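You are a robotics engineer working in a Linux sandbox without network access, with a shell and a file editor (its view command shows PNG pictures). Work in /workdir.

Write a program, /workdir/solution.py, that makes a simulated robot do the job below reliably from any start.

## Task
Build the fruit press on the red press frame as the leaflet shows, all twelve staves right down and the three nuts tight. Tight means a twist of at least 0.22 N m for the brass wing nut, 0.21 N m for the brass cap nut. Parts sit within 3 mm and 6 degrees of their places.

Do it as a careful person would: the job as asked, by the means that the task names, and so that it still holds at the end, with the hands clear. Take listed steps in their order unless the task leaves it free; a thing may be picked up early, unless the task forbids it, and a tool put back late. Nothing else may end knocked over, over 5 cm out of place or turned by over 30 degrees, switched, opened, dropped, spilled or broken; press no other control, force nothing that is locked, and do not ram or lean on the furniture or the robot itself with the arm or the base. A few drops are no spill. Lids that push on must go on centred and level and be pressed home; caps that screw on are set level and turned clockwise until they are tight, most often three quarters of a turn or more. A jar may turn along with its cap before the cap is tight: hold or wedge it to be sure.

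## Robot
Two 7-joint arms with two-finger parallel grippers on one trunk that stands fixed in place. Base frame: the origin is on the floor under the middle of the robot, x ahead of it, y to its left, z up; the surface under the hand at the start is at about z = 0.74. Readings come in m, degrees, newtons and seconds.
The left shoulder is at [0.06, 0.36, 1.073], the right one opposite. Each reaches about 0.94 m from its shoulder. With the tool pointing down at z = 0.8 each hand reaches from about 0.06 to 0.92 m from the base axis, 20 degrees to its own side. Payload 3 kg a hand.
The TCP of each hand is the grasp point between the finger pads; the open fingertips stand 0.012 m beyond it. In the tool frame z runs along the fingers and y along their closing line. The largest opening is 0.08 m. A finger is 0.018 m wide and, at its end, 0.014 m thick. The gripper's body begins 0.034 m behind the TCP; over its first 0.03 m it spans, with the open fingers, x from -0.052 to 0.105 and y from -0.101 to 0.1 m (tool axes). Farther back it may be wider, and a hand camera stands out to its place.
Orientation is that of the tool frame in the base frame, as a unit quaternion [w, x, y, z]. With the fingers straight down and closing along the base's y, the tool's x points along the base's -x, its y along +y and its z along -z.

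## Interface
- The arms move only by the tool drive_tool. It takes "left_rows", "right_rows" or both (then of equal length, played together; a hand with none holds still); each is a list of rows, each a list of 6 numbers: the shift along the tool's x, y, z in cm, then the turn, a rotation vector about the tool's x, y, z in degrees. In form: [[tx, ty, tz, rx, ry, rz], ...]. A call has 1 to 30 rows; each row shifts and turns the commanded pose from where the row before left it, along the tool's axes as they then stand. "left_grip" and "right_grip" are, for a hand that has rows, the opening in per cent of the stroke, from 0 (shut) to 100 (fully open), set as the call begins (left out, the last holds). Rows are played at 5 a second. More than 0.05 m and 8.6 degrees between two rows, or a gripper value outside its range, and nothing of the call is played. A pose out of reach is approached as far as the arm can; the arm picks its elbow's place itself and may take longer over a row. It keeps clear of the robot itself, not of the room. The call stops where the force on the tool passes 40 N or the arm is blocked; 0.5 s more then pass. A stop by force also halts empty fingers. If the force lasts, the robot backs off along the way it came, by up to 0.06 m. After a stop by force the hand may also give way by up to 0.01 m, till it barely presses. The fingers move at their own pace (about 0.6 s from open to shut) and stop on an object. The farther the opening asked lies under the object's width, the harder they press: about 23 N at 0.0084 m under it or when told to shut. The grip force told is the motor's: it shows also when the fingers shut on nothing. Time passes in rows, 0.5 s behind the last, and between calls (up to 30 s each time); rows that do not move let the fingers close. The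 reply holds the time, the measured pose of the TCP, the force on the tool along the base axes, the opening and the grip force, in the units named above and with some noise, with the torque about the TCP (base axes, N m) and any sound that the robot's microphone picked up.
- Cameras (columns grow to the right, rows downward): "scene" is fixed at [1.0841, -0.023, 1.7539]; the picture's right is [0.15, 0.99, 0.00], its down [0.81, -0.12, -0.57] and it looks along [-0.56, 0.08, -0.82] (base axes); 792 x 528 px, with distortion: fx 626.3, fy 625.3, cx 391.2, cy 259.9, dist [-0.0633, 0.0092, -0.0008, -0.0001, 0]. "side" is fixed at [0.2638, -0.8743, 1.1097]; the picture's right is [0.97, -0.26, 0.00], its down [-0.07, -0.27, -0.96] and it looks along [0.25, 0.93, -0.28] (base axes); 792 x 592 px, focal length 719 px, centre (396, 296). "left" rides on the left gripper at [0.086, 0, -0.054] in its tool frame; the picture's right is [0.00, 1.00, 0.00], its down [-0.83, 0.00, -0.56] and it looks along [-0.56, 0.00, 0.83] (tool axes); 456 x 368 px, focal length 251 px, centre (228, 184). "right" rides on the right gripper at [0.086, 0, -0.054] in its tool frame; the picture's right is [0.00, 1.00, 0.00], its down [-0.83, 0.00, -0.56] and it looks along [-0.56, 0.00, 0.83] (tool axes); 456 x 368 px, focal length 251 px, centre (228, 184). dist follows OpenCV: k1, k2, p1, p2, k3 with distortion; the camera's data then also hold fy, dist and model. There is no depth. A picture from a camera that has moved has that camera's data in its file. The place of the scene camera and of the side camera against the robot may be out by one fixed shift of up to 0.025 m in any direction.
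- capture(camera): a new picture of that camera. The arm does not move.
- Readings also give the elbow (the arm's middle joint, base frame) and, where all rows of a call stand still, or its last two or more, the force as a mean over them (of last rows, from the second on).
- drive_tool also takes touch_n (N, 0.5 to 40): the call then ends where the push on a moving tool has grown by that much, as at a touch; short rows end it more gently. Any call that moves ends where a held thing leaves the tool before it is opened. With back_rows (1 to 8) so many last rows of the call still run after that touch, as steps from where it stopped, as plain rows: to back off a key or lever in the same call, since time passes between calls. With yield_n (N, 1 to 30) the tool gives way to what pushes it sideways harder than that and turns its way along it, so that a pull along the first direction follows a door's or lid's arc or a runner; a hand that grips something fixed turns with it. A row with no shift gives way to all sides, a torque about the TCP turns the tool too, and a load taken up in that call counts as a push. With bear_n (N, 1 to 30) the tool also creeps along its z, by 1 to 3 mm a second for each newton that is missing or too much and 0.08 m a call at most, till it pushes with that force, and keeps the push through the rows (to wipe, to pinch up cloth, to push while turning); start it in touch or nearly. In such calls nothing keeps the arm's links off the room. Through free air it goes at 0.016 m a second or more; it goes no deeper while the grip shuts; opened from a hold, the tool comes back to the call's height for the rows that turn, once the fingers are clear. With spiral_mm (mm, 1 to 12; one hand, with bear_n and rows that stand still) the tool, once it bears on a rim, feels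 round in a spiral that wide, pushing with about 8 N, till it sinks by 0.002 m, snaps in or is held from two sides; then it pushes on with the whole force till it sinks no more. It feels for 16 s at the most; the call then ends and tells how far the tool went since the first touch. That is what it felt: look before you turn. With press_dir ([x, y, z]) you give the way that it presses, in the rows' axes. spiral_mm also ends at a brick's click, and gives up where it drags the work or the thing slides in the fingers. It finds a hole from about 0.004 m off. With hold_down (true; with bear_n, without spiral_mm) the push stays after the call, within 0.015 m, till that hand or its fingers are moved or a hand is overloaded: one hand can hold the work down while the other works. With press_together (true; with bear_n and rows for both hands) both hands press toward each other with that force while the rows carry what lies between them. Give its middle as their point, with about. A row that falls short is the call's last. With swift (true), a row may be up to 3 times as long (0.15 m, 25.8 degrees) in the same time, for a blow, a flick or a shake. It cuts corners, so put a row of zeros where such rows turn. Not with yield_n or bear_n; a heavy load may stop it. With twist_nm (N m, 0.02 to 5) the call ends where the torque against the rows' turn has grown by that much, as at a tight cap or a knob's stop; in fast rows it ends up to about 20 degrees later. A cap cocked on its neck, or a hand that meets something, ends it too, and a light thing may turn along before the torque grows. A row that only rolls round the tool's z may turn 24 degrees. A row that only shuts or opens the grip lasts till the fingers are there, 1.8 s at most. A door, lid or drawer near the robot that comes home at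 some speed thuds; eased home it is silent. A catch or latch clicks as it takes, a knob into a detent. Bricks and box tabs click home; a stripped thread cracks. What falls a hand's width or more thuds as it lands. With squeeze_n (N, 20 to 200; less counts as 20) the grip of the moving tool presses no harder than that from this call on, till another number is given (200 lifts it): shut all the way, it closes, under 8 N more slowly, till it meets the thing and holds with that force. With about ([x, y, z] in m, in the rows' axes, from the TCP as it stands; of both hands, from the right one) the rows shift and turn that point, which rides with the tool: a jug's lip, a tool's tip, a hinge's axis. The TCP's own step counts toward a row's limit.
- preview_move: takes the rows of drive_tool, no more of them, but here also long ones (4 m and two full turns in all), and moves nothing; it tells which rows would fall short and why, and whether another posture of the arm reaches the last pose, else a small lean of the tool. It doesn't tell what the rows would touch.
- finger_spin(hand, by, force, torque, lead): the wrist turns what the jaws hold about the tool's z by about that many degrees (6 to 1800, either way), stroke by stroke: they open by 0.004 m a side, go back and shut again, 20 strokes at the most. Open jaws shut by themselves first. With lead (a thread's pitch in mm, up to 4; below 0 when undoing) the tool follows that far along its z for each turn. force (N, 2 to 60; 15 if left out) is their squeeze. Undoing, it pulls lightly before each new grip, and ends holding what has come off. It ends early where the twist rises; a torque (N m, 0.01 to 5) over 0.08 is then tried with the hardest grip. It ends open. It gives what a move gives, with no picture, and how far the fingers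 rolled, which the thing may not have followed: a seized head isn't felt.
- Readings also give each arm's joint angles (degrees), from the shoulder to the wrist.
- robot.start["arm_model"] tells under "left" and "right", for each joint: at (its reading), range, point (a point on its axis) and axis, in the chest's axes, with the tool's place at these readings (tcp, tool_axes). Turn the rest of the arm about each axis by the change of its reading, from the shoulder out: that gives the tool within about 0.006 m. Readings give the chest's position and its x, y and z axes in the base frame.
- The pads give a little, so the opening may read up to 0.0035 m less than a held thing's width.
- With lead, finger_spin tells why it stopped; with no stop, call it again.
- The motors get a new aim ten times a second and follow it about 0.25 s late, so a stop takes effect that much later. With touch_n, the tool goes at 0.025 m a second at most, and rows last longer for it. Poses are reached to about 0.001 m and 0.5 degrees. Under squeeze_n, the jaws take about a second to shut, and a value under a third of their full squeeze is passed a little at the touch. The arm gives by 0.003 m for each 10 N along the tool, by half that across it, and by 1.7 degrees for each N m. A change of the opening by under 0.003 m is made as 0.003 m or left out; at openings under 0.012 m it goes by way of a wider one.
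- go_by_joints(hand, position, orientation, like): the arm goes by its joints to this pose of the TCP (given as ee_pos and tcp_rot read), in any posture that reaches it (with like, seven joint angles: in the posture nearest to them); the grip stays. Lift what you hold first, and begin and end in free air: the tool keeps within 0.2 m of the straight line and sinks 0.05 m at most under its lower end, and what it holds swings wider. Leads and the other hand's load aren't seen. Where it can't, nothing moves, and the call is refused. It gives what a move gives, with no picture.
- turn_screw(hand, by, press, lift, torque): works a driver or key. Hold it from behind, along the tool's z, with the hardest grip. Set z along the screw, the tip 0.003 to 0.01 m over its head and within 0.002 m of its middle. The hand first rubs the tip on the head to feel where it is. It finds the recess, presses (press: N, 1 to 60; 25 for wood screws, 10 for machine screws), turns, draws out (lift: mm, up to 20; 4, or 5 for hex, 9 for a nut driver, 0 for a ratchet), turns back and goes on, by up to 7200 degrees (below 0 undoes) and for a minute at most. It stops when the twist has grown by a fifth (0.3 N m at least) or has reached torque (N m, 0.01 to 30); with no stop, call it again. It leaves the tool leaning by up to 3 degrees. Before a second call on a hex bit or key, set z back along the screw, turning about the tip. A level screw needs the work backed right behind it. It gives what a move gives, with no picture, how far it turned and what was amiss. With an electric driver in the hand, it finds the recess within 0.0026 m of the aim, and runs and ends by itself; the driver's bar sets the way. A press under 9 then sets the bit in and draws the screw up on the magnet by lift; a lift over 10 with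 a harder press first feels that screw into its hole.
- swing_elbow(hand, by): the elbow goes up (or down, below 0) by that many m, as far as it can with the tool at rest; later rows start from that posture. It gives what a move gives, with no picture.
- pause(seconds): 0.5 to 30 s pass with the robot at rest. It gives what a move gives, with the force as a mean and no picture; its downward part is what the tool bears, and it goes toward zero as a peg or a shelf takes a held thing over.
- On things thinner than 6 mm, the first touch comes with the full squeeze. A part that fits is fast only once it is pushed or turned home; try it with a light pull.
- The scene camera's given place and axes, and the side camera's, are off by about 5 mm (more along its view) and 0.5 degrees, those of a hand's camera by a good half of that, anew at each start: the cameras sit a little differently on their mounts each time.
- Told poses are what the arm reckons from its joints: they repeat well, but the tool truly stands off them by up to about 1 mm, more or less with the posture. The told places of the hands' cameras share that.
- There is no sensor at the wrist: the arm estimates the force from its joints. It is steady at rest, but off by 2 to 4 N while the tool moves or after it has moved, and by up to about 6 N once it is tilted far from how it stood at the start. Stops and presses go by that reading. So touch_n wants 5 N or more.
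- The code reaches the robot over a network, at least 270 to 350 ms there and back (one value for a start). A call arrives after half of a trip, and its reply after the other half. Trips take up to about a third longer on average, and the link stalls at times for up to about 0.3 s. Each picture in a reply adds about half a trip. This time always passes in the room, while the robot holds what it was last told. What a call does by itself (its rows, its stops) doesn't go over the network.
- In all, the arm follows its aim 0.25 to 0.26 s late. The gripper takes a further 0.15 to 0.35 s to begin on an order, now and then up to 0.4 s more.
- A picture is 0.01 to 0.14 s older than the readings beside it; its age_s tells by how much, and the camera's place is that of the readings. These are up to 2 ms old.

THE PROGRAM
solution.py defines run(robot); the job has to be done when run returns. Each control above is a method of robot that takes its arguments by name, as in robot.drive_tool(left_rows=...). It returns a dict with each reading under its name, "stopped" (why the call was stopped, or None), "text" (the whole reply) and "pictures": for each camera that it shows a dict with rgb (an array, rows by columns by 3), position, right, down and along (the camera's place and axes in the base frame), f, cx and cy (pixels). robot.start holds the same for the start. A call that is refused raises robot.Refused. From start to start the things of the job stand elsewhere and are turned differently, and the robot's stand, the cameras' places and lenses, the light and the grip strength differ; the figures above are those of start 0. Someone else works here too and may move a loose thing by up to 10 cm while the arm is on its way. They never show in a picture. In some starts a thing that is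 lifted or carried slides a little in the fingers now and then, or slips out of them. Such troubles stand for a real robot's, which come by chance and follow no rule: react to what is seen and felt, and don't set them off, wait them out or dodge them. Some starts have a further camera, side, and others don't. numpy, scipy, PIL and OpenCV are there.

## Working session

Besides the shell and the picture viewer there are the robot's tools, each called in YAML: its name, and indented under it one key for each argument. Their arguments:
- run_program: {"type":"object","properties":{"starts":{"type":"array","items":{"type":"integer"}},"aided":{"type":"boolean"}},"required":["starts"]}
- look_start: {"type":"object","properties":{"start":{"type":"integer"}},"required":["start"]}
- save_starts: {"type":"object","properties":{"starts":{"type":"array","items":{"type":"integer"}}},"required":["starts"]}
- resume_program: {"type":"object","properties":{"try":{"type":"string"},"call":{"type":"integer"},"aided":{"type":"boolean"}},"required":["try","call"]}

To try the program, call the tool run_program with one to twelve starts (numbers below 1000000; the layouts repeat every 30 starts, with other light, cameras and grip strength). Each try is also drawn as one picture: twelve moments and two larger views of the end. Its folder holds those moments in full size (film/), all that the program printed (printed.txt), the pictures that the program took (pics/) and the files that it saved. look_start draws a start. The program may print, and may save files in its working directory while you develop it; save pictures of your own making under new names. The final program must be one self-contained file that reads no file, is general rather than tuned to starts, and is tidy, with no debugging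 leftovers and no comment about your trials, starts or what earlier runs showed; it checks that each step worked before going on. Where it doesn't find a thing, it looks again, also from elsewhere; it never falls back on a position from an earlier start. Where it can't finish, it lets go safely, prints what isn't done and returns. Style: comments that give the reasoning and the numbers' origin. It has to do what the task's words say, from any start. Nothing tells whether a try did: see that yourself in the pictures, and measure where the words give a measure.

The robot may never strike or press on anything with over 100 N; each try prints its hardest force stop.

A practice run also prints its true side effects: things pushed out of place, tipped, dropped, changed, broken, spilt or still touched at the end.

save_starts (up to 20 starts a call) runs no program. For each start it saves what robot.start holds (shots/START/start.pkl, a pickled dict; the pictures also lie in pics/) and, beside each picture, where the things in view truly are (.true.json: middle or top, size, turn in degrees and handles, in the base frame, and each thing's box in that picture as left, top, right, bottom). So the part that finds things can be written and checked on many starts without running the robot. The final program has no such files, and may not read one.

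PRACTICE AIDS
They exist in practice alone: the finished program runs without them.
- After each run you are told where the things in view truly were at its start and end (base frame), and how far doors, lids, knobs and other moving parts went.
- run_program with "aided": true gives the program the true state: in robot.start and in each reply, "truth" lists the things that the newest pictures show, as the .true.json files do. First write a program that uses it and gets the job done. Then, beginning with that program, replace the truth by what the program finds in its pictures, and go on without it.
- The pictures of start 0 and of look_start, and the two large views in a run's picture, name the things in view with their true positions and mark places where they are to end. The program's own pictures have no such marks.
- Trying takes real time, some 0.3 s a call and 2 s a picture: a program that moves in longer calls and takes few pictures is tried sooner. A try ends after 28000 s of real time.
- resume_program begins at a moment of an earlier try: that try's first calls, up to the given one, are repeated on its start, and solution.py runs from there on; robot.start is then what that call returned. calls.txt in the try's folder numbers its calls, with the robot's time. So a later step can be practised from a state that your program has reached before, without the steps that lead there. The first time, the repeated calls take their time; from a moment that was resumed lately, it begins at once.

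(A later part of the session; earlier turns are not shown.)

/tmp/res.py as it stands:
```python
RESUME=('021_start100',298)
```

```bash
cd /workdir; awk '/TROUBLE/{n++} n<1' runs/022_start100/say.txt | cut -c1-140 | sed -E 's/^\[([0-9]+) [0-9]+s\] turn ([0-9]+) T ([-0-9.]+) F .*\] ([0-9.]+) (.*)/~\1:\2 \3 \4 \5/; s/ None$//' | awk '/^~/{printf "%s ", $0; next}{print}'; cat /tmp/dry_all.txt
```

```text
[298 0s] pick wing nut right 0.13/0.28 rough False slant False lean 48 yaw 122 -> 180
[300 763s] spot wing nut [0.84, 0.84] [ 0.8 1. 0.6 0. -1. -0. ]
[303 771s] grasp [-0.3 -0.3 0.8] gap 0.0408 [ 3.2 -0.8 1.8] 23.6
[307 783s] set down [-0.3 0.2 -0.4] [ 0.4 -0.2 -0.7]
[310 787s] spot wing nut [0.78, 0.79] [ -0. 0.5 1.2 0. 0. 177.9]
[310 787s] pick wing nut right 0.05/1.34 rough False slant False lean 0 yaw 88 -> 90
[312 792s] spot wing nut [0.75, 0.75] [-0. 0.7 0.1 0. -0. -0.1]
[315 800s] grasp [0.7 0.3 0.7] gap 0.0161 [0.5 0.5 0.8] 24.2
[321 814s] hold wing nut [-0.6 -0. 0.5 -0.2 -0.6 -1.1] match 0.74 0.74 gap 0.0161
[321 814s] aim [1.1 1. 0.1] [0.2 0.3 0.4] 0.64 35
[323 819s] lowered [ 0.3 0.2 -0.4 -0. 0.2 0.2] [2.2 0.7 4.1] tool changed by as much as was as
[325 828s] started wing nut turned 235 z 6.22 risen 0.00 [ 0.6 -2.3 1.1] tool changed by as much as was as
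[329 834s] inspect wing nut [ 0.7 -0.5 -0.2 -0. -0. 94.6] e0.75 c0.44
~333:297 -0.11 0.0161 ~338:471 -0.13 0.0164 ~343:650 -0.15 0.0164 ~348:831 0.00 0.0164 ~353:1011 -0.04 0.0164 ~358:1191 0.03 0.0164 ~363:1371 0.01 0.0164 ~368:1552 0.00 0.0164 ~373:1732 -0.14 0.0164 ~378:1912 -0.10 0.0164 ~383:1998 -0.02 0.0164 ~384:2008 -0.07 0.0164 ~385:2018 -0.09 0.0164 ~386:2028 -0.17 0.0164 ~387:2038 -0.02 0.0164 ~388:2048 0.03 0.0164 ~389:2058 -0.01 0.0164 ~390:2068 -0.17 0.0164 ~391:2078 -0.04 0.0164 ~392:2088 -0.04 0.0164 ~393:2098 -0.04 0.0164 ~398:2107 0.03 0.0164 ~399:2118 -0.13 0.0164 ~400:2128 -0.12 0.0164 ~401:2138 0.02 0.0164 ~402:2148 -0.28 0.0164 ~403:2158 -0.18 0.0164 ~404:2168 -0.16 0.0161 ~405:2178 -0.11 0.0153 ~406:2188 -0.11 0.0153 ~407:2197 0.13 0.0153 ~408:2207 0.08 0.0159 ~409:2217 0.38 0.0164 ~410:2227 0.39 0.0166 [413 1016s] inspect wing nut [ 0.7 -0.4 -0.1 -0. -0.1 125.2] e0.78 c0.48
[413 1016s] pick wing nut right 0.19/0.25 rough False slant False lean 20 yaw 176 -> -0
[416 1027s] spot wing nut [0.8, 0.8] [ 0.6 -0.1 -0.2 0. -0.7 -0. ]
[419 1035s] grasp [-0.2 -0.3 0.4] gap 0.0408 [ 0.9 -2.1 1.6] 23.6
[423 1049s] set down [ 0.8 -0.8 -1.9] [1.3 0.1 1.7]
[426 1054s] spot wing nut [0.66, 0.66] [ 0.7 3.4 0.1 -0. 0. -0.2]
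[426 1054s] pick wing nut right 0.06/1.21 rough False slant False lean 0 yaw 90 -> 90
[428 1059s] spot wing nut [0.77, 0.77] [-1. 0.2 0.1 -0. -0. -0.5]
[431 1067s] grasp [ 0.3 0.2 -0.3] gap 0.0164 [-0.9 -1.4 2.9] 24.5
[436 1076s] hold wing nut [-0.6 -0. -0. -0.6 -0.3 -1.7] match 0.86 0.86 gap 0.0164
[436 1076s] aim [-0.2 0.1 0.1] [0.3 0.2 0.4] 0.88 35
[438 1082s] lowered [ 0.6 -0.1 0.3 -0.1 0. -0.1] [-0.4 0.4 3.2] tool changed by as much as was as
[440 1090s] started wing nut turned 235 z 7.04 risen 0.00 [-1.2 -0.3 1.3] tool changed by as much as was as
[444 1097s] inspect wing nut [ 0. 0.8 0.1 -0. -0. 111.9] e0.74 c0.42
~448:312 -0.14 0.0164 ~453:491 -0.20 0.0164 ~458:672 -0.11 0.0164 ~463:852 -0.03 0.0164 ~468:1032 -0.20 0.0164 ~473:1212 -0.01 0.0164 ~478:1393 -0.20 0.0164 ~483:1573 -0.08 0.0164 ~488:1752 -0.20 0.0164 ~493:1933 -0.24 0.0161 ~498:1998 -0.14 0.0161 ~499:2007 -0.19 0.0161 ~500:2018 -0.08 0.0161 ~501:2027 -0.04 0.0161 ~502:2038 -0.13 0.0161 ~503:2048 -0.03 0.0161 ~504:2057 -0.07 0.0161 ~505:2068 0.03 0.0161 ~506:2077 -0.01 0.0161 ~507:2088 -0.11 0.0161 ~508:2098 -0.08 0.0161 ~509:2108 -0.19 0.0161 ~514:2117 -0.17 0.0161 ~515:2127 -0.17 0.0161 ~516:2137 -0.23 0.0161 ~517:2148 -0.10 0.0161 ~518:2157 -0.20 0.0161 ~519:2168 -0.20 0.0161 ~520:2177 -0.14 0.0161 ~521:2187 -0.20 0.0159 ~522:2197 -0.10 0.0153 ~523:2207 -0.13 0.0153 ~524:2217 0.13 0.0153 ~525:2227 0.16 0.0161 ~526:2237 0.27 0.0161 ~527:2246 0.62 0.0164 [530 1284s] inspect wing nut [ -0.2 0.7 0.1 -0. -0.1 125.4] e0.79 c0.48
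[530 1284s] pick handle right 1.05/1.10 rough False slant False lean 0 yaw 130 -> 45
[533 1295s] spot handle [0.68] [ 0.1 -2.7 -0.2 -0. 0.1 0.4]
[536 1302s] grasp [-0.1 -0.3 -0.1] gap 0.039 [0.8 0.9 0.8] 24.5
[539 1310s] hold handle [ 0.7 -0.1 -0.9 -0.5 0.2 -0.3] match 0.76 0.76 gap 0.039
[539 1310s] aim [-0.7 -0.4 0.2] [0.3 0.3 0.4] 0.65 47
[541 1316s] lowered [-0.1 0.6 0.1 0.5 -0. -0.3] [0. 0.5 2.5] tool changed by as much as was as
[544 1321s] inspect handle [ 0. 0.6 -0.5 -0.1 0.1 -0.6] e0.84 c0.65
[544 1321s] pick cap nut right 0.40/0.41 rough False slant False lean 0 yaw 17 -> 72
[546 1327s] spot cap nut [0.81] [ 0.2 0.3 0.5 -0. -0. -0.6]
[549 1334s] grasp [-0. 0.7 0. ] gap 0.027 [ 0.8 -0.2 1.9] 23.6
[554 1346s] hold cap nut [ 1.1 -0.2 -0.9 -0.8 -1.4 0.3] match 0.93 0.93 gap 0.027
[554 1346s] aim [-0.2 0.5 0.1] [0.3 0.3 0.4] 0.56 35
[556 1352s] lowered [ 0.3 -0.2 0. -0.3 0. -0.1] [ 1.5 -1.3 1.3] tool changed by as much as was as
[558 1360s] started cap nut turned 235 z 6.69 risen 0.00 [ 1.4 -0.2 4.1] tool changed by as much as was as
[562 1366s] inspect cap nut [-0.4 -0.4 -0.2 0. -0. 18.6] e0.76 c0.84
~566:291 -0.06 0.0268 ~571:578 -0.14 0.0268 ~576:867 -0.13 0.0268 ~581:1155 -0.17 0.0268 ~586:1443 -0.28 0.0268 ~591:1731 -0.12 0.0268 ~596:1998 -0.24 0.0268 ~597:2008 -0.20 0.0268 ~598:2018 -0.22 0.0268 ~603:2027 -0.12 0.0268 ~604:2038 -0.22 0.0268 ~605:2047 -0.19 0.0268 ~606:2058 -0.12 0.0268 ~607:2068 -0.14 0.0268 ~608:2078 -0.20 0.0268 ~609:2087 -0.26 0.0268 ~610:2098 0.01 0.0268 ~611:2108 -0.19 0.0268 ~612:2118 -0.17 0.0268 ~613:2127 -0.13 0.0268 ~614:2137 -0.12 0.0268 ~615:2148 -0.19 0.0268 ~616:2157 -0.14 0.0268 ~617:2167 -0.08 0.0268 ~618:2177 -0.02 0.0268 ~619:2187 -0.08 0.0268 ~620:2197 0.01 0.0268 ~621:2207 -0.09 0.0268 ~622:2217 0.03 0.0268 ~623:2227 -0.10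 0.0268 ~624:2237 0.01 0.0268 ~625:2247 0.04 0.0268 ~626:2257 0.02 0.0268 ~627:2267 0.11 0.0268 ~628:2277 -0.06 0.0268 ~629:2287 0.09 0.0268 ~630:2297 -0.16 0.0268 ~631:2307 0.03 0.0268 ~636:2317 -0.14 0.0268 ~637:2327 0.04 0.0268 ~638:2337 -0.17 0.0268 ~639:2347 -0.12 0.0268 ~640:2357 -0.09 0.0268 ~641:2367 -0.05 0.0268 ~642:2377 0.10 0.0268 ~643:2387 0.07 0.0268 ~644:2397 0.09 0.0268 ~645:2407 -0.07 0.0268 ~646:2417 -0.05 0.0268 ~647:2427 -0.11 0.0268 ~648:2437 -0.01 0.0268 ~649:2447 -0.07 0.0268 ~650:2457 0.05 0.0268 ~651:2467 -0.04 0.0268 ~652:2477 0.05 0.0268 ~653:2487 0.07 0.0268 ~654:2497 -0.24 0.0268 ~655:2507 0.03 0.0268 ~656:2517 -0.08 0.0268 ~657:2527 0.08 0.0268 ~658:2537 0.00 0.0268 ~659:2547 0.00 0.0268 ~660:2557 0.01 0.0268 ~661:2567 -0.03 0.0268 ~662:2577 0.15 0.0268 ~663:2587 -0.09 0.0268 ~668:2597 -0.17 0.0268 ~669:2606 -0.22 0.0268 ~670:2617 -0.08 0.0268 ~671:2627 -0.02 0.0268 ~672:2636 -0.08 0.0268 ~673:2646 0.13 0.0268 ~674:2656 -0.01 0.0268 ~675:2666 0.07 0.0268 ~676:2676 -0.15 0.0268 ~677:2687 -0.03 0.0268 ~678:2696 0.19 0.0268 ~679:2707 0.16 0.0268 ~680:2717 -0.21 0.0268 ~681:2726 0.01 0.0268 1 cpu 23 sim 506 picks 19 !! TROUBLE no hand can take the stave to its seat [ 90. 215.  64.] !! hits (-0.0006163342782382689, 'frame') right [ 0.497 -0.147  0.785] !! TROUBLE no hand can take the handle to its seat [-92.482 460.546   6.003]
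2 cpu 320 sim 691 picks 25 collar|1.92/1.98|34|R collar|1.47/1.60|10|R wing|0.36/0.38|0|R
3 cpu 32 sim 616 picks 23 wing|0.35/0.36|0|R !! hits (-0.0003941800141965546, 'pedestal') left [0.391 0.146 1.04 ] !! hits (-0.011006867375381924, 'pedestal') left [0.391 0.146 1.017] !! hits (-0.014466099219909573, 'pedestal') left [0.391 0.146 0.993] !! hits (-0.008720705553905361, 'pedestal') left [0.391 0.146 0.97 ]
4 cpu 148 sim 679 picks 25 collar|0.79/0.85|20|R collar|0.69/0.73|10|R wing|0.35/0.35|0|R
Traceback (most recent call last):
  File "/workdir/dev/dry.py", line 49, in <module>
    s.build()
    ~~~~~~~^^
  File "/workdir/src/h_press.py", line 17, in build
    self.give_seats()
    ~~~~~~~~~~~~~~~^^
  File "/workdir/src/h_press.py", line 47, in give_seats
    for k, seat in zip(*optimize.linear_sum_assignment(ways)):
                        ~~~~~~~~~~~~~~~~~~~~~~~~~~~~~~^^^^^^
ValueError: expected a matrix (2-D array), got a 1 array
6 cpu 148 sim 646 picks 24 collar|0.71/0.76|20|R wing|0.58/0.62|10|R wing|0.94/1.00|48|R
Traceback (most recent call last):
  File "/workdir/dev/dry.py", line 49, in <module>
    s.build()
    ~~~~~~~^^
  File "/workdir/src/h_press.py", line 17, in build
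    self.give_seats()
    ~~~~~~~~~~~~~~~^^
  File "/workdir/src/h_press.py", line 47, in give_seats
    for k, seat in zip(*optimize.linear_sum_assignment(ways)):
                        ~~~~~~~~~~~~~~~~~~~~~~~~~~~~~~^^^^^^
ValueError: expected a matrix (2-D array), got a 1 array
8 cpu 163 sim 655 picks 24 collar|1.55/1.61|34|R|S wing|0.82/0.86|10|R
9 cpu 228 sim 673 picks 24 stave|0.95/0.99|0 collar|0.62/0.65|10|R wing|1.02/1.18|20|R wing|2.64/2.76|48|R !! joint end right [ 14.622 -46.25    9.779 165.616  52.564  19.128 124.899] [ 0.438 -0.217  1.131] !! joint end right [ 16.393 -46.162   8.022 165.939  50.176  18.131 126.546] [ 0.438 -0.217  1.131] !! joint end right [ 21.63  -43.097   4.95  167.746  53.555  12.205 122.767] [ 0.438 -0.217  1.106] !! hits (-0.008035636333724283, 'pedestal') right [ 0.438 -0.217  1.081]
Traceback (most recent call last):
  File "/workdir/dev/dry.py", line 49, in <module>
    s.build()
    ~~~~~~~^^
  File "/workdir/src/h_press.py", line 17, in build
    self.give_seats()
    ~~~~~~~~~~~~~~~^^
  File "/workdir/src/h_press.py", line 47, in give_seats
    for k, seat in zip(*optimize.linear_sum_assignment(ways)):
                        ~~~~~~~~~~~~~~~~~~~~~~~~~~~~~~^^^^^^
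ValueError: expected a matrix (2-D array), got a 1 array
11 cpu 39 sim 625 picks 23 wing|0.82/0.85|10|R
12 cpu 130 sim 703 picks 26 collar|0.47/0.56|10|R wing|0.64/0.65|0|R wing|0.80/0.82|0|R cap|0.61/0.66|48|R
13 cpu 111 sim 668 picks 25 collar|0.61/0.65|10|R wing|0.50/0.53|0|R wing|0.60/0.66|20|R cap|0.65/0.70|20|R !! TROUBLE no hand can take the handle to its seat [-119.639  430.472    5.995]
14 cpu 136 sim 696 picks 26 collar|0.58/0.62|10|R collar|0.89/0.95|48|R wing|0.35/0.36|0|R wing|0.63/0.63|0|R
15 cpu 274 sim 640 picks 24 collar|1.84/1.90|48|R|S wing|1.19/1.25|20|R wing|1.12/1.19|34|R|S !! joint end right [ 15.764 -40.497  12.901 165.767  28.937  39.701 130.427] [ 0.375 -0.18   1.033] !! joint end right [ 18.882 -40.19    9.529 166.034  25.682  38.748 132.74 ] [ 0.375 -0.18   1.033] !! joint end right [ 22.27  -36.896   6.909 168.114  24.991  33.126 132.922] [ 0.375 -0.18   1.009] !! joint end right [ 25.068 -33.03    4.886 169.742  25.654  27.468 132.02 ] [ 0.375 -0.18   0.985]
16 cpu 96 sim 692 picks 25 wing|0.87/0.97|10|R wing|0.83/0.90|0|R wing|0.59/0.64|34|R
17 cpu 187 sim 651 picks 24 collar|1.74/1.81|20|R collar|0.44/0.59|10|R wing|0.67/0.82|10|R !! joint end left [ 22.909 -12.046   4.904 147.424  18.429  30.319 121.543] [0.482 0.13  1.006] !! joint end left [ 24.721 -10.358   4.995 147.427  20.049  27.373 129.405] [0.481 0.115 0.998] !! joint end left [ 26.663  -8.546   4.965 147.283  21.804  24.424 137.098] [0.481 0.1   0.991] !! joint end left [ 27.917  -5.518   4.306 148.012  24.148  20.732 134.865] [0.481 0.1   0.968]
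Traceback (most recent call last):
  File "/workdir/dev/dry.py", line 49, in <module>
    s.build()
    ~~~~~~~^^
  File "/workdir/src/h_press.py", line 17, in build
    self.give_seats()
    ~~~~~~~~~~~~~~~^^
  File "/workdir/src/h_press.py", line 47, in give_seats
    for k, seat in zip(*optimize.linear_sum_assignment(ways)):
                        ~~~~~~~~~~~~~~~~~~~~~~~~~~~~~~^^^^^^
ValueError: expected a matrix (2-D array), got a 1 array
19 cpu 77 sim 651 picks 24 collar|0.61/0.66|10|R wing|0.86/0.91|20|R !! hits (-0.008937941358933554, 'pedestal') right [ 0.403 -0.276  1.043] !! hits (-0.019016956402840735, 'pedestal') right [ 0.403 -0.276  1.019] !! hits (-0.027940149853750484, 'pedestal') right [ 0.403 -0.276  0.996] !! hits (-0.03594637058143213, 'pedestal') right [ 0.403 -0.276  0.972]
20 cpu 129 sim 674 picks 25 collar|1.51/1.57|48|R|S stave|0.95/0.99|0 wing|0.71/0.73|0|R wing|0.50/0.52|0|R
21 cpu 40 sim 575 picks 22 wing|0.67/0.74|10|R !! TROUBLE the left hand has no free way [ -48. -215.   94.]
22 cpu 70 sim 611 picks 23 stave|1.12/1.78|0 head|0.81/0.89|0 collar|0.68/0.69|0|R collar|0.63/0.69|20|R wing|0.52/0.54|0|R
23 cpu 142 sim 692 picks 26 collar|1.67/1.72|10|R collar|0.66/0.68|10|R wing|0.53/0.54|0|R wing|0.37/0.39|0|R
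```

```bash
cd /workdir; grep step runs/017_start10/say.txt | tail -20 | sed -E 's/.* T ([-0-9.]+) gap ([0-9.]+).*/\1:\2/' | tr '\n' ' '; echo; ls runs/022_start100 | grep state; sed -n '1,2p;298,300p;595,597p' runs/022_start100/calls.txt | cut -c1-150; grep -E "^(409|410|411|526|527|528|660|661) " runs/022_start100/log.txt | cut -c1-200; tail -n +57 /tmp/dry_all.txt | cut -c1-250
```

```text
0.23:0.0159 0.0:0.0153 0.23:0.015 0.43:0.0156 0.38:0.0156 0.54:0.0159 0.75:0.0159 0.77:0.0159 0.77:0.0162 0.75:0.0162 0.9:0.0165 1.09:0.0165 1.2:0.0165 1.09:0.0168 1.31:0.0171 1.31:0.0174 1.44:0.0177 1.46:0.0183 1.66:0.0189 1.61:0.0195 
state0383.pkl
state0413.pkl
state0498.pkl
state0530.pkl
state0544.pkl
state0596.pkl
1 3.7 s drive_tool
2 6.4 s drive_tool
298 757.7 s capture
299 763.2 s drive_tool
300 763.5 s capture
595 1455.9 s drive_tool
596 1460.7 s drive_tool
597 1462.9 s drive_tool
409 1010.4 drive_tool {'right_rows': 3, 'twist_nm': 0.6} [0.5011, 0.1255, 0.962] gap 0.0164 F [0.2, -4.2, 1.3] T [0.1, 0.07, 0.38] None | ['stops so far: 1, the hardest at 40 N']
410 1011.8 drive_tool {'right_rows': 3, 'twist_nm': 0.6} [0.501, 0.1254, 0.962] gap 0.0166 F [0.2, -0.9, -0.1] T [-0.44, 0.35, 0.39] None | ['stops so far: 1, the hardest at 40 N']
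411 1014.1 drive_tool {'right_rows': 5, 'right_grip': 50.74999999999999} [0.5011, 0.1262, 0.9618] gap 0.0406 F [-1.2, -0.7, 0.7] T [0.04, -0.12, -0.04] None | ['stops so far: 1, the hardest at 40 N']
526 1278.4 drive_tool {'right_rows': 3, 'twist_nm': 0.6} [0.5005, -0.125, 0.9614] gap 0.0161 F [3.3, 0.4, 1.2] T [-0.19, 0.47, 0.27] None | ['stops so far: 1, the hardest at 40 N']
527 1279.8 drive_tool {'right_rows': 3, 'twist_nm': 0.6} [0.5006, -0.125, 0.9614] gap 0.0164 F [1.4, -1.7, 0.3] T [-0.12, 0.6, 0.62] None | ['stops so far: 1, the hardest at 40 N']
528 1282.1 drive_tool {'right_rows': 5, 'right_grip': 50.50000000000001} [0.5005, -0.1251, 0.9614] gap 0.0406 F [-0.2, 0.2, -1.4] T [-0.21, 0.2, -0.01] None | ['stops so far: 1, the hardest at 40 N']
660 1566.9 drive_tool {'right_rows': 3, 'twist_nm': 0.6} [0.5003, -0.0007, 1.0374] gap 0.0268 F [1.5, -1.3, 4.4] T [-0.09, 0.18, 0.01] None | ['stops so far: 1, the hardest at 40 N']
661 1568.8 drive_tool {'right_rows': 3, 'twist_nm': 0.6} [0.4998, -0.0005, 1.0373] gap 0.0268 F [-1.4, -1.9, 4.0] T [0.07, 0.01, -0.03] None | ['stops so far: 1, the hardest at 40 N']
                        ~~~~~~~~~~~~~~~~~~~~~~~~~~~~~~^^^^^^
ValueError: expected a matrix (2-D array), got a 1 array
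19 cpu 77 sim 651 picks 24 collar|0.61/0.66|10|R wing|0.86/0.91|20|R !! hits (-0.008937941358933554, 'pedestal') right [ 0.403 -0.276  1.043] !! hits (-0.019016956402840735, 'pedestal') right [ 0.403 -0.276  1.019] !! hits (-0.027940149853750484, 'pe
20 cpu 129 sim 674 picks 25 collar|1.51/1.57|48|R|S stave|0.95/0.99|0 wing|0.71/0.73|0|R wing|0.50/0.52|0|R
21 cpu 40 sim 575 picks 22 wing|0.67/0.74|10|R !! TROUBLE the left hand has no free way [ -48. -215.   94.]
22 cpu 70 sim 611 picks 23 stave|1.12/1.78|0 head|0.81/0.89|0 collar|0.68/0.69|0|R collar|0.63/0.69|20|R wing|0.52/0.54|0|R
23 cpu 142 sim 692 picks 26 collar|1.67/1.72|10|R collar|0.66/0.68|10|R wing|0.53/0.54|0|R wing|0.37/0.39|0|R
```

```bash
cd /workdir && ls && wc -l src/*.py && cat dev/build.sh dev/res.sh && cat /tmp/dry_all.txt | tail -80
```

```text
dev
pics
runs
shots
solution.py
src
start0
v
  219 src/a_geometry.py
  271 src/b_models.py
  349 src/c_vision.py
  191 src/d_arm.py
  220 src/e_bench.py
  131 src/f_grips.py
  287 src/g_hands.py
  172 src/h_press.py
 1840 total
cd /workdir; cat src/[a-z]_*.py "$@" > solution.py
# res.sh run call [extra.py]: dev build that resumes from a saved state
cd /workdir; r=$(basename $(ls -d runs/$1* | head -1)); echo "RESUME=('$r',$2)" > /tmp/res.py; sh dev/build.sh dev/harness.py /tmp/res.py $3; ls runs/$r/state$(printf %04d $2).pkl
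1 cpu 23 sim 506 picks 19 !! TROUBLE no hand can take the stave to its seat [ 90. 215.  64.] !! hits (-0.0006163342782382689, 'frame') right [ 0.497 -0.147  0.785] !! TROUBLE no hand can take the handle to its seat [-92.482 460.546   6.003]
2 cpu 320 sim 691 picks 25 collar|1.92/1.98|34|R collar|1.47/1.60|10|R wing|0.36/0.38|0|R
3 cpu 32 sim 616 picks 23 wing|0.35/0.36|0|R !! hits (-0.0003941800141965546, 'pedestal') left [0.391 0.146 1.04 ] !! hits (-0.011006867375381924, 'pedestal') left [0.391 0.146 1.017] !! hits (-0.014466099219909573, 'pedestal') left [0.391 0.146 0.993] !! hits (-0.008720705553905361, 'pedestal') left [0.391 0.146 0.97 ]
4 cpu 148 sim 679 picks 25 collar|0.79/0.85|20|R collar|0.69/0.73|10|R wing|0.35/0.35|0|R
Traceback (most recent call last):
  File "/workdir/dev/dry.py", line 49, in <module>
    s.build()
    ~~~~~~~^^
  File "/workdir/src/h_press.py", line 17, in build
    self.give_seats()
    ~~~~~~~~~~~~~~~^^
  File "/workdir/src/h_press.py", line 47, in give_seats
    for k, seat in zip(*optimize.linear_sum_assignment(ways)):
                        ~~~~~~~~~~~~~~~~~~~~~~~~~~~~~~^^^^^^
ValueError: expected a matrix (2-D array), got a 1 array
6 cpu 148 sim 646 picks 24 collar|0.71/0.76|20|R wing|0.58/0.62|10|R wing|0.94/1.00|48|R
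Traceback (most recent call last):
  File "/workdir/dev/dry.py", line 49, in <module>
    s.build()
    ~~~~~~~^^
  File "/workdir/src/h_press.py", line 17, in build
    self.give_seats()
    ~~~~~~~~~~~~~~~^^
  File "/workdir/src/h_press.py", line 47, in give_seats
    for k, seat in zip(*optimize.linear_sum_assignment(ways)):
                        ~~~~~~~~~~~~~~~~~~~~~~~~~~~~~~^^^^^^
ValueError: expected a matrix (2-D array), got a 1 array
8 cpu 163 sim 655 picks 24 collar|1.55/1.61|34|R|S wing|0.82/0.86|10|R
9 cpu 228 sim 673 picks 24 stave|0.95/0.99|0 collar|0.62/0.65|10|R wing|1.02/1.18|20|R wing|2.64/2.76|48|R !! joint end right [ 14.622 -46.25    9.779 165.616  52.564  19.128 124.899] [ 0.438 -0.217  1.131] !! joint end right [ 16.393 -46.162   8.022 165.939  50.176  18.131 126.546] [ 0.438 -0.217  1.131] !! joint end right [ 21.63  -43.097   4.95  167.746  53.555  12.205 122.767] [ 0.438 -0.217  1.106] !! hits (-0.008035636333724283, 'pedestal') right [ 0.438 -0.217  1.081]
Traceback (most recent call last):
  File "/workdir/dev/dry.py", line 49, in <module>
    s.build()
    ~~~~~~~^^
  File "/workdir/src/h_press.py", line 17, in build
    self.give_seats()
    ~~~~~~~~~~~~~~~^^
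  File "/workdir/src/h_press.py", line 47, in give_seats
    for k, seat in zip(*optimize.linear_sum_assignment(ways)):
                        ~~~~~~~~~~~~~~~~~~~~~~~~~~~~~~^^^^^^
ValueError: expected a matrix (2-D array), got a 1 array
11 cpu 39 sim 625 picks 23 wing|0.82/0.85|10|R
12 cpu 130 sim 703 picks 26 collar|0.47/0.56|10|R wing|0.64/0.65|0|R wing|0.80/0.82|0|R cap|0.61/0.66|48|R
13 cpu 111 sim 668 picks 25 collar|0.61/0.65|10|R wing|0.50/0.53|0|R wing|0.60/0.66|20|R cap|0.65/0.70|20|R !! TROUBLE no hand can take the handle to its seat [-119.639  430.472    5.995]
14 cpu 136 sim 696 picks 26 collar|0.58/0.62|10|R collar|0.89/0.95|48|R wing|0.35/0.36|0|R wing|0.63/0.63|0|R
15 cpu 274 sim 640 picks 24 collar|1.84/1.90|48|R|S wing|1.19/1.25|20|R wing|1.12/1.19|34|R|S !! joint end right [ 15.764 -40.497  12.901 165.767  28.937  39.701 130.427] [ 0.375 -0.18   1.033] !! joint end right [ 18.882 -40.19    9.529 166.034  25.682  38.748 132.74 ] [ 0.375 -0.18   1.033] !! joint end right [ 22.27  -36.896   6.909 168.114  24.991  33.126 132.922] [ 0.375 -0.18   1.009] !! joint end right [ 25.068 -33.03    4.886 169.742  25.654  27.468 132.02 ] [ 0.375 -0.18   0.985]
16 cpu 96 sim 692 picks 25 wing|0.87/0.97|10|R wing|0.83/0.90|0|R wing|0.59/0.64|34|R
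17 cpu 187 sim 651 picks 24 collar|1.74/1.81|20|R collar|0.44/0.59|10|R wing|0.67/0.82|10|R !! joint end left [ 22.909 -12.046   4.904 147.424  18.429  30.319 121.543] [0.482 0.13  1.006] !! joint end left [ 24.721 -10.358   4.995 147.427  20.049  27.373 129.405] [0.481 0.115 0.998] !! joint end left [ 26.663  -8.546   4.965 147.283  21.804  24.424 137.098] [0.481 0.1   0.991] !! joint end left [ 27.917  -5.518   4.306 148.012  24.148  20.732 134.865] [0.481 0.1   0.968]
Traceback (most recent call last):
  File "/workdir/dev/dry.py", line 49, in <module>
    s.build()
    ~~~~~~~^^
  File "/workdir/src/h_press.py", line 17, in build
    self.give_seats()
    ~~~~~~~~~~~~~~~^^
  File "/workdir/src/h_press.py", line 47, in give_seats
    for k, seat in zip(*optimize.linear_sum_assignment(ways)):
                        ~~~~~~~~~~~~~~~~~~~~~~~~~~~~~~^^^^^^
ValueError: expected a matrix (2-D array), got a 1 array
19 cpu 77 sim 651 picks 24 collar|0.61/0.66|10|R wing|0.86/0.91|20|R !! hits (-0.008937941358933554, 'pedestal') right [ 0.403 -0.276  1.043] !! hits (-0.019016956402840735, 'pedestal') right [ 0.403 -0.276  1.019] !! hits (-0.027940149853750484, 'pedestal') right [ 0.403 -0.276  0.996] !! hits (-0.03594637058143213, 'pedestal') right [ 0.403 -0.276  0.972]
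20 cpu 129 sim 674 picks 25 collar|1.51/1.57|48|R|S stave|0.95/0.99|0 wing|0.71/0.73|0|R wing|0.50/0.52|0|R
21 cpu 40 sim 575 picks 22 wing|0.67/0.74|10|R !! TROUBLE the left hand has no free way [ -48. -215.   94.]
22 cpu 70 sim 611 picks 23 stave|1.12/1.78|0 head|0.81/0.89|0 collar|0.68/0.69|0|R collar|0.63/0.69|20|R wing|0.52/0.54|0|R
23 cpu 142 sim 692 picks 26 collar|1.67/1.72|10|R collar|0.66/0.68|10|R wing|0.53/0.54|0|R wing|0.37/0.39|0|R
```

```bash
cd /workdir && cat src/h_press.py
```

```text
# --------------------------------------------------------------------------
# The leaflet's steps.
# --------------------------------------------------------------------------

# All three threads have a lead of 1.25 mm, and a nut takes hold 7.7 mm over its seat.
LEAD, NUT_RISE = 1.25 * MM / 360, 7.7 * MM
SEATING = NUT_RISE / LEAD       # degrees from there to the seat
TIGHT = {"wing nut": 0.22, "cap nut": 0.21}
TWIST_NOISE = 0.09              # N m: the arm's estimate scatters by this from move to move


class Press(Hands):
    def build(self):
        self.attempt(self.survey)
        self.give_seats()
        for later, kinds in ((("cage", "stave"), ("cage", "stave")),
                             (("head",), ("head", "collar", "wing nut", "handle", "cap nut"))):
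            self.attempt(self.clear_away, later)
            for kind in kinds:
                for thing in self.all_of(kind):
                    self.attempt(self.screw_on if kind in TIGHT else self.put_in, thing)

    def attempt(self, step, *arguments):
        """Does a step; after trouble it lets go, looks round and begins the step anew."""
        for tries_left in range(4, -1, -1):
            try:
                step(*arguments)
                save(self)  #DEV
                return
            except Trouble as trouble:
                print(f"{trouble}.")
                say('TROUBLE', str(trouble)[:200])  #DEV
                if not tries_left:
                    raise
            with contextlib.suppress(Trouble):
                self.let_go()
                if self.frame:
                    self.review()

    def give_seats(self):
        """Like parts share out their seats so that the ways are short."""
        for kind, part in PARTS.items():
            things, seats = self.all_of(kind), [self.frame.pose @ seat for seat in part.seats]
            ways = [[norm(place_of(seat) - thing.middle) ** 2 for seat in seats] for thing in things]
            for k, seat in zip(*optimize.linear_sum_assignment(ways)):
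                things[k].seat = seats[seat]

    def clear_away(self, kinds):
        """Sets out the small parts that will be hard to get at once these kinds are built in."""
        for thing in [thing for kind in SMALL for thing in self.all_of(kind, "loose")]:
            for _ in range(4):
                later = self.effort(thing, [Thing(other.kind, other.seat) if other.kind in kinds else other
                                            for other in self.others(thing)])
                plan = later > DEAR and self.effort(thing, self.others(thing)) < later - 0.2 and self.plan_setting_out(thing)
                say('clear?', thing.kind, f'later {later:.2f}', plan and round(plan.first, 2))  #DEV
                if not plan:
                    break
                self.set_out(thing, plan)

    def inspect(self, arm, thing, poses, state):
        """Looks whether a thing that was let go is at one of the poses, within the
        3 mm that the job allows; if not, it counts as loose again."""
        view, others = arm.look(), self.others(thing)
        seen = match_edges(thing.kind, [view], others, poses, 0.004, 2)
        off = norm(place_of(seen.pose) - place_of(poses[0]))
        say('inspect', thing.kind, mmdeg(inv(poses[0]) @ seen.pose), f'e{seen.edges:.2f} c{seen.colour:.2f}')  #DEV
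        if seen.rating < RATING_FOUND or off > 0.003:
            thing.state = "loose"
            raise Trouble(f"the {thing.kind} is not in its place")
        thing.pose, thing.state = flat(*place_of(poses[0]), yaw_of(seen.pose)), state

    def put_in(self, thing):
        plan = self.take(thing)
        self.fit_in(plan.arm, plan.goal)
        self.release(plan.arm)
        self.inspect(plan.arm, thing, [plan.goal], "built in")

    # ---- the nuts

    def screw_on(self, nut):
        if nut.state == "loose":
            self.start_nut(nut)
        self.tighten(nut)

    def start_nut(self, nut):
        """Sets a nut on its stud and turns it under light pressure till it holds."""
        plan = self.take(nut)
        arm, goal = plan.arm, plan.goal
        for _ in range(3):
            # The wrist winds back beforehand, so that the first stroke is a long one.
            self.travel(arm, lifted(goal @ inv(arm.hold), PARTS[nut.kind].entry * MM + 0.025))
            goal = goal @ turn(Z * -arm.roll(10 - arm.roll_room(-1)))
            seat = self.fit_in(arm, goal, NUT_RISE)
            turned = arm.roll(min(235.0, arm.roll_room()), 8.5, bear_n=5)
            # A light pull: a nut that has taken hold keeps the hand from rising.
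            low = arm.pose[2, 3]
            arm.slide(0.007 * Z, 0.001, touch_n=7)
            risen = arm.pose[2, 3] - low
            say('started', nut.kind, f'turned {turned:.0f} z {(low - seat[2, 3] + arm.hold[2, 3] * -1) / MM:.2f} risen {risen / MM:.2f}', arm.force, arm.stopped)  #DEV
            if arm.stopped and risen < 0.004:
                nut.state, nut.seat, nut.turned, nut.twists = "started", seat, turned, []
                self.release(arm, 0.02)
                return
        raise Trouble(f"the {nut.kind} does not take its thread")

    def nut_pose(self, nut, yaw):
        return flat(*place_of(nut.seat), yaw) @ shift(z=max(0.0, NUT_RISE - nut.turned * LEAD))

    def grip_nut(self, arm, nut):
        """Shuts the fingers on a nut, with the TCP put back on the stud's axis first."""
        grip = PARTS[nut.kind].grips[0]
        nut.pose = self.nut_pose(nut, yaw_of(arm.pose @ FINGERS_DOWN))
        arm.follow(between(arm.pose, nut.pose @ grip.pose, 0.005), touch_n=TOUCH if arm.pose[2, 3] > nut.pose[2, 3] + 0.03 else None)
        arm.set_grip(0.0)
        if not grip.fits(arm.gap):
            raise Trouble(f"the {nut.kind} could not be gripped on its stud")

    def tighten(self, nut):
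        """Runs a nut down in long strokes, then in short steps till the twist is
        surely over what is asked."""
        arm, grip = self.active, PARTS[nut.kind].grips[0]
        period, wide = (180, 0.056) if nut.kind == "wing nut" else (36, 0.04)
        self.travel(arm, lifted(self.nut_pose(nut, yaw_of(arm.pose @ FINGERS_DOWN)) @ grip.pose, HOVER), wide)
        yaws = yaw_of(arm.pose @ FINGERS_DOWN) + np.arange(-period / 2, period / 2, 9)
        self.inspect(arm, nut, [self.nut_pose(nut, yaw) for yaw in yaws], "started")
        arm.roll(-wrap(yaw_of(nut.pose) - yaw_of(arm.pose @ FINGERS_DOWN), period))
        self.grip_nut(arm, nut)
        while not self.is_tight(nut):
            if nut.turned > SEATING + 500:
                raise Trouble(f"the {nut.kind} does not get tight")
            if arm.roll_room() < 10:
                arm.set_grip(wide)
                arm.roll(-(arm.roll_room(-1) // period) * period, 24.0)
                self.grip_nut(arm, nut)
            far = SEATING - 220 - nut.turned
            early = bool(nut.twists) and nut.twists[-1][1] > 0.45
            nut.turned += arm.roll(10.0 if far < 10 or early else min(far, arm.roll_room()), twist_nm=0.6)
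            nut.twists.append((nut.turned, arm.torque[2]))
            say(f'turn {nut.turned:.0f} T {arm.torque[2]:.2f} F', arm.force, arm.gap, arm.stopped)  #DEV
            if abs(nut.turned - SEATING + 220) < 5: save(self)  #DEV
        self.release(arm, 0.012)
        yaws = yaw_of(arm.pose @ FINGERS_DOWN) + np.arange(-period / 2, period / 2, 9)
        self.inspect(arm, nut, [self.nut_pose(nut, yaw) for yaw in yaws], "built in")

    def is_tight(self, nut):
        """Whether the last readings of the twist, less those of the nut running
        free, are over the mark by three times their scatter."""
        free = [twist for turned, twist in nut.twists[:-1] if turned < SEATING - 100]
        last = [twist for _, twist in nut.twists[::-1][:16]]
        return len(free) > 2 and any(
            np.mean(last[:count]) - np.mean(free) - 3 * TWIST_NOISE * np.sqrt(1 / count + 1 / len(free)) > TIGHT[nut.kind]
            for count in range(1, len(last) + 1))


def run(robot):
    press = Press(robot)
    press = begin(robot, Press)  #DEV
    try:
        press.build()
    except Trouble:
        with contextlib.suppress(Trouble):
            press.let_go()
    for arm in press.arms:
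        with contextlib.suppress(Trouble):
            press.park(arm)
    left = [thing.kind for thing in press.things if thing.state in ("loose", "started")]
    if left or len(press.all_of("cap nut", "built in")) < 1:
        print("Not done:", ", ".join(left) or "the whole press")
    else:
        print("The press is built.")
```

```bash
cd /workdir && cat src/d_arm.py
```

```text
# --------------------------------------------------------------------------
# The arms.
# --------------------------------------------------------------------------

FINGERS_DOWN = turn(Y * 180)
# The hand camera's place on the tool by the data sheet; calibration corrects it.
NOMINAL_MOUNT = from_axes(Y, (-0.8268, 0, -0.5625), (-0.5625, 0, 0.8268), (0.086, 0, -0.054))
STROKE = 0.08
STILL = [0.0] * 6
TOUCH = 10      # N: the force reading wanders by up to 4 N while the arm moves


class Trouble(Exception):
    """A step did not work out."""


def hand_pose(position, yaw=0.0, pitch=0.0):
    """Fingers down. At yaw 0 the camera is on the robot's side of them; a
    pitch below 0 raises it until, at -34, it looks straight down."""
    return shift(*position) @ turn(Z * yaw) @ turn(Y * -pitch) @ FINGERS_DOWN


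def lifted(pose, height):
    return shift(z=height) @ pose


def between(start, end, step, degrees=8.0, extra_turns=0):
    """Poses along a straight line, start left out. The turn is split into a
    lean and a roll about the tool's z, so the roll can go the long way round."""
    change = inv(start) @ end
    axis = np.cross(Z, change[:3, 2])
    lean = unit(axis) * tilt_of(change) if norm(axis) > 1e-9 else np.zeros(3)
    roll = yaw_of(turn(-lean) @ change) + 360 * extra_turns
    travel = place_of(end) - place_of(start)
    count = max(1, int(np.ceil(max(norm(travel) / step, np.hypot(norm(lean), roll) / degrees))))
    return [shift(*(travel * share)) @ start @ turn(lean * share) @ turn(Z * roll * share)
            for share in np.arange(1, count + 1) / count]


class Arm:
    def __init__(self, robot, side):
        self.robot, self.side = robot, side
        self.sign = 1 if side == "left" else -1
        model = robot.start["arm_model"][side]
        chest = from_axes(*robot.start["chest axes"], robot.start["chest position"])
        self.zero = np.array(model["at"])
        self.limits = np.array(model["range"])
        self.pivots = apply(chest, model["point"])
        self.axes = np.array(model["axis"]) @ chest[:3, :3].T
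        self.axes /= np.linalg.norm(self.axes, axis=1, keepdims=True)
        self.zero_pose = chest @ from_axes(*model["tool_axes"], model["tcp"])
        self.roll_sign = np.sign(self.axes[6] @ self.zero_pose[:3, 2])
        self.skin = hand_skin(self.sign)
        self.mount = NOMINAL_MOUNT
        self.load = None            # the Thing in the fingers
        self.hold = np.eye(4)       # its pose in the tool's frame
        self.held_gap = 0.0         # the opening with which it was taken
        self.read(robot.start)

    def read(self, reply):
        w, x, y, z = reply[self.side + "_tcp_rot"]
        self.pose = shift(*reply[self.side + "_ee_pos"])
        self.pose[:3, :3] = Rotation.from_quat([x, y, z, w]).as_matrix()
        self.joints = np.array(reply[self.side + "_joint angles"])
        self.gap = reply[self.side + "_finger_gap"]
        self.force = np.array(reply[self.side + "_force"])
        self.torque = np.array(reply[self.side + "_ft_torque"])
        self.stopped = reply["stopped"]
        self.reply = reply
        if self.load:
            self.load.pose = self.pose @ self.hold

    # ---- kinematics, to foresee reach, joint ends and the links' whereabouts

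    def forward(self, joints):
        """The tool's pose and each joint's point and axis."""
        turns = Rotation.from_rotvec(self.axes * (joints - self.zero)[:, None], degrees=True)
        rotation, origin = np.eye(3), np.zeros(3)
        pivots, axes = np.zeros((7, 3)), np.zeros((7, 3))
        for k, matrix in enumerate(turns.as_matrix()):
            pivots[k], axes[k] = rotation @ self.pivots[k] + origin, rotation @ self.axes[k]
            rotation = rotation @ matrix
            origin = pivots[k] - rotation @ self.pivots[k]
        moved = shift(*origin)
        moved[:3, :3] = rotation
        return moved @ self.zero_pose, pivots, axes

    def solve(self, goal, joints, rounds=6, tidy=0.0):
        """Joint angles near the given ones that reach goal, or None. With
        tidy the elbow is also drawn toward the upright plane of the arm."""
        for _ in range(rounds):
            pose, pivots, axes = self.forward(joints)
            error = np.r_[place_of(goal) - place_of(pose), 0.3 * np.radians(rotvec_of(goal @ inv(pose)))]
            if norm(error) < 0.0005 and tidy * abs(joints[2]) < 0.5:
                break
            jacobian = np.vstack([np.cross(axes, place_of(pose) - pivots).T, 0.3 * axes.T])
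            inverse = jacobian.T @ np.linalg.inv(jacobian @ jacobian.T + 1e-4 * np.eye(6))
            wish = -tidy * joints * (np.arange(7) == 2)
            step = np.degrees(inverse @ error) + wish - inverse @ jacobian @ wish
            joints = joints + step * min(1.0, 25.0 / max(np.abs(step).max(), 1e-9))
        return joints if norm(error) < 0.002 else None

    def slack(self, joints):
        """Degrees to the nearest joint end. An all but straight elbow counts as one."""
        if joints is None:
            return -1.0
        return float(min((joints - self.limits[:, 0]).min(), (self.limits[:, 1] - joints).min() + 2,
                         joints[3] - 36.0))

    def natural(self, pose):
        """The elbow-up joint angles for a pose, the wrist's roll nearest its
        middle; None if there are none with 6 degrees to spare."""
        out = place_of(pose) - self.pivots[0]
        guess = np.array([-self.sign * np.degrees(np.arctan2(out[1], out[0])), 15, 0, 120, 0, 50, 0.0])
        start = self.forward(guess)[0]
        for waypoint in between(start, pose, 0.15, 30.0):
            guess = self.solve(waypoint, guess, 8, 0.5)
            if guess is None:
                return None
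        middle = self.limits[6].mean()
        guess[6] = middle + wrap(guess[6] - middle)
        return guess if self.slack(guess) > 6.0 else None

    def balls(self, pose, joints, gap, loaded=True):
        """Hand, fingers, wrist, forearm and load as points with radii."""
        _, pivots, axes = self.forward(joints)
        wrist, elbow = pivots[5], pivots[3]
        # The forearm holds the wrist from the right, with a dome on that side.
        dome = -0.06 * np.sign(self.axes[5, 1]) * axes[5]
        links = np.array([apply(pose, Z * -0.2), apply(pose, Z * -0.25), (apply(pose, Z * -0.21) + wrist) / 2,
                          wrist, wrist + dome, wrist + dome + 0.25 * (elbow - wrist),
                          wrist + 0.6 * (elbow - wrist), elbow])
        skin = [self.skin, finger_skin(round(gap, 3))]
        if self.load and loaded:
            skin.append(apply(self.hold, shape_skin(self.load.shape)))
        skin = apply(pose, np.vstack(skin))
        return np.vstack([skin, links]), np.r_[np.zeros(len(skin)), 0.048, 0.048, 0.052, 0.054, 0.054, 0.06, 0.07, 0.08]

    # ---- motion

    def drive(self, rows, opening=None, **options):
        """Plays rows, 30 to a call; tells whether they ran to their end."""
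        if opening is not None:
            options[self.side + "_grip"] = float(np.clip(100 * opening / STROKE, 0, 100))
        options = {name: value for name, value in options.items() if value is not None}
        for first in range(0, len(rows), 30):
            part = [[float(value) for value in row] for row in rows[first:first + 30]]
            try:
                self.read(self.robot.drive_tool(**{self.side + "_rows": part}, **options))
            except self.robot.Refused as refusal:
                raise Trouble(f"a move was refused: {refusal}") from refusal
            if self.load and self.gap < self.held_gap / 3:
                lost, self.load = self.load, None
                raise Trouble(f"the {lost.kind} slipped out of the {self.side} hand")
            if self.stopped:
                return False
        return True

    def follow(self, poses, opening=None, rest=2, **options):
        """Moves through poses, then rests: the arm is 0.25 s behind its aim."""
        steps = [inv(a) @ b for a, b in zip([self.pose] + poses, poses)]
        rows = [[*(place_of(step) * 100), *rotvec_of(step)] for step in steps]
        return self.drive(rows + [STILL] * rest, opening, **options)

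    def slide(self, vector, step=0.01, opening=None, rest=2, **options):
        """Shifts the commanded pose by a vector of the base frame."""
        count = max(1, int(np.ceil(norm(vector) / step)))
        row = [*(self.pose[:3, :3].T @ vector * 100 / count), 0, 0, 0]
        return self.drive([row] * count + [STILL] * rest, opening, **options)

    def roll_room(self, way=1):
        """How far the wrist can still roll clockwise, seen from above (or, with -1, back)."""
        return abs(self.limits[6, int(way * self.roll_sign > 0)] - self.joints[6]) - 14.0

    def roll(self, degrees, step=20.0, **options):
        """Rolls about the fingers' axis, and tells how far it really went."""
        count = max(1, int(np.ceil(abs(degrees) / step)))
        pose, wrist = self.pose, self.joints[6]
        self.drive([[0, 0, 0, 0, 0, degrees / count]] * count + [STILL] * 2, **options)
        rough = self.roll_sign * (self.joints[6] - wrist)
        return rough + wrap(yaw_of(inv(pose) @ self.pose) - rough)

    def set_grip(self, opening, **options):
        """The fingers need up to 0.75 s to start and 0.6 s to travel."""
        self.drive([STILL] * 5, opening, **options)

    def look(self):
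        picture = self.robot.capture(camera=self.side)["pictures"][self.side]
        return View(picture, self)
```

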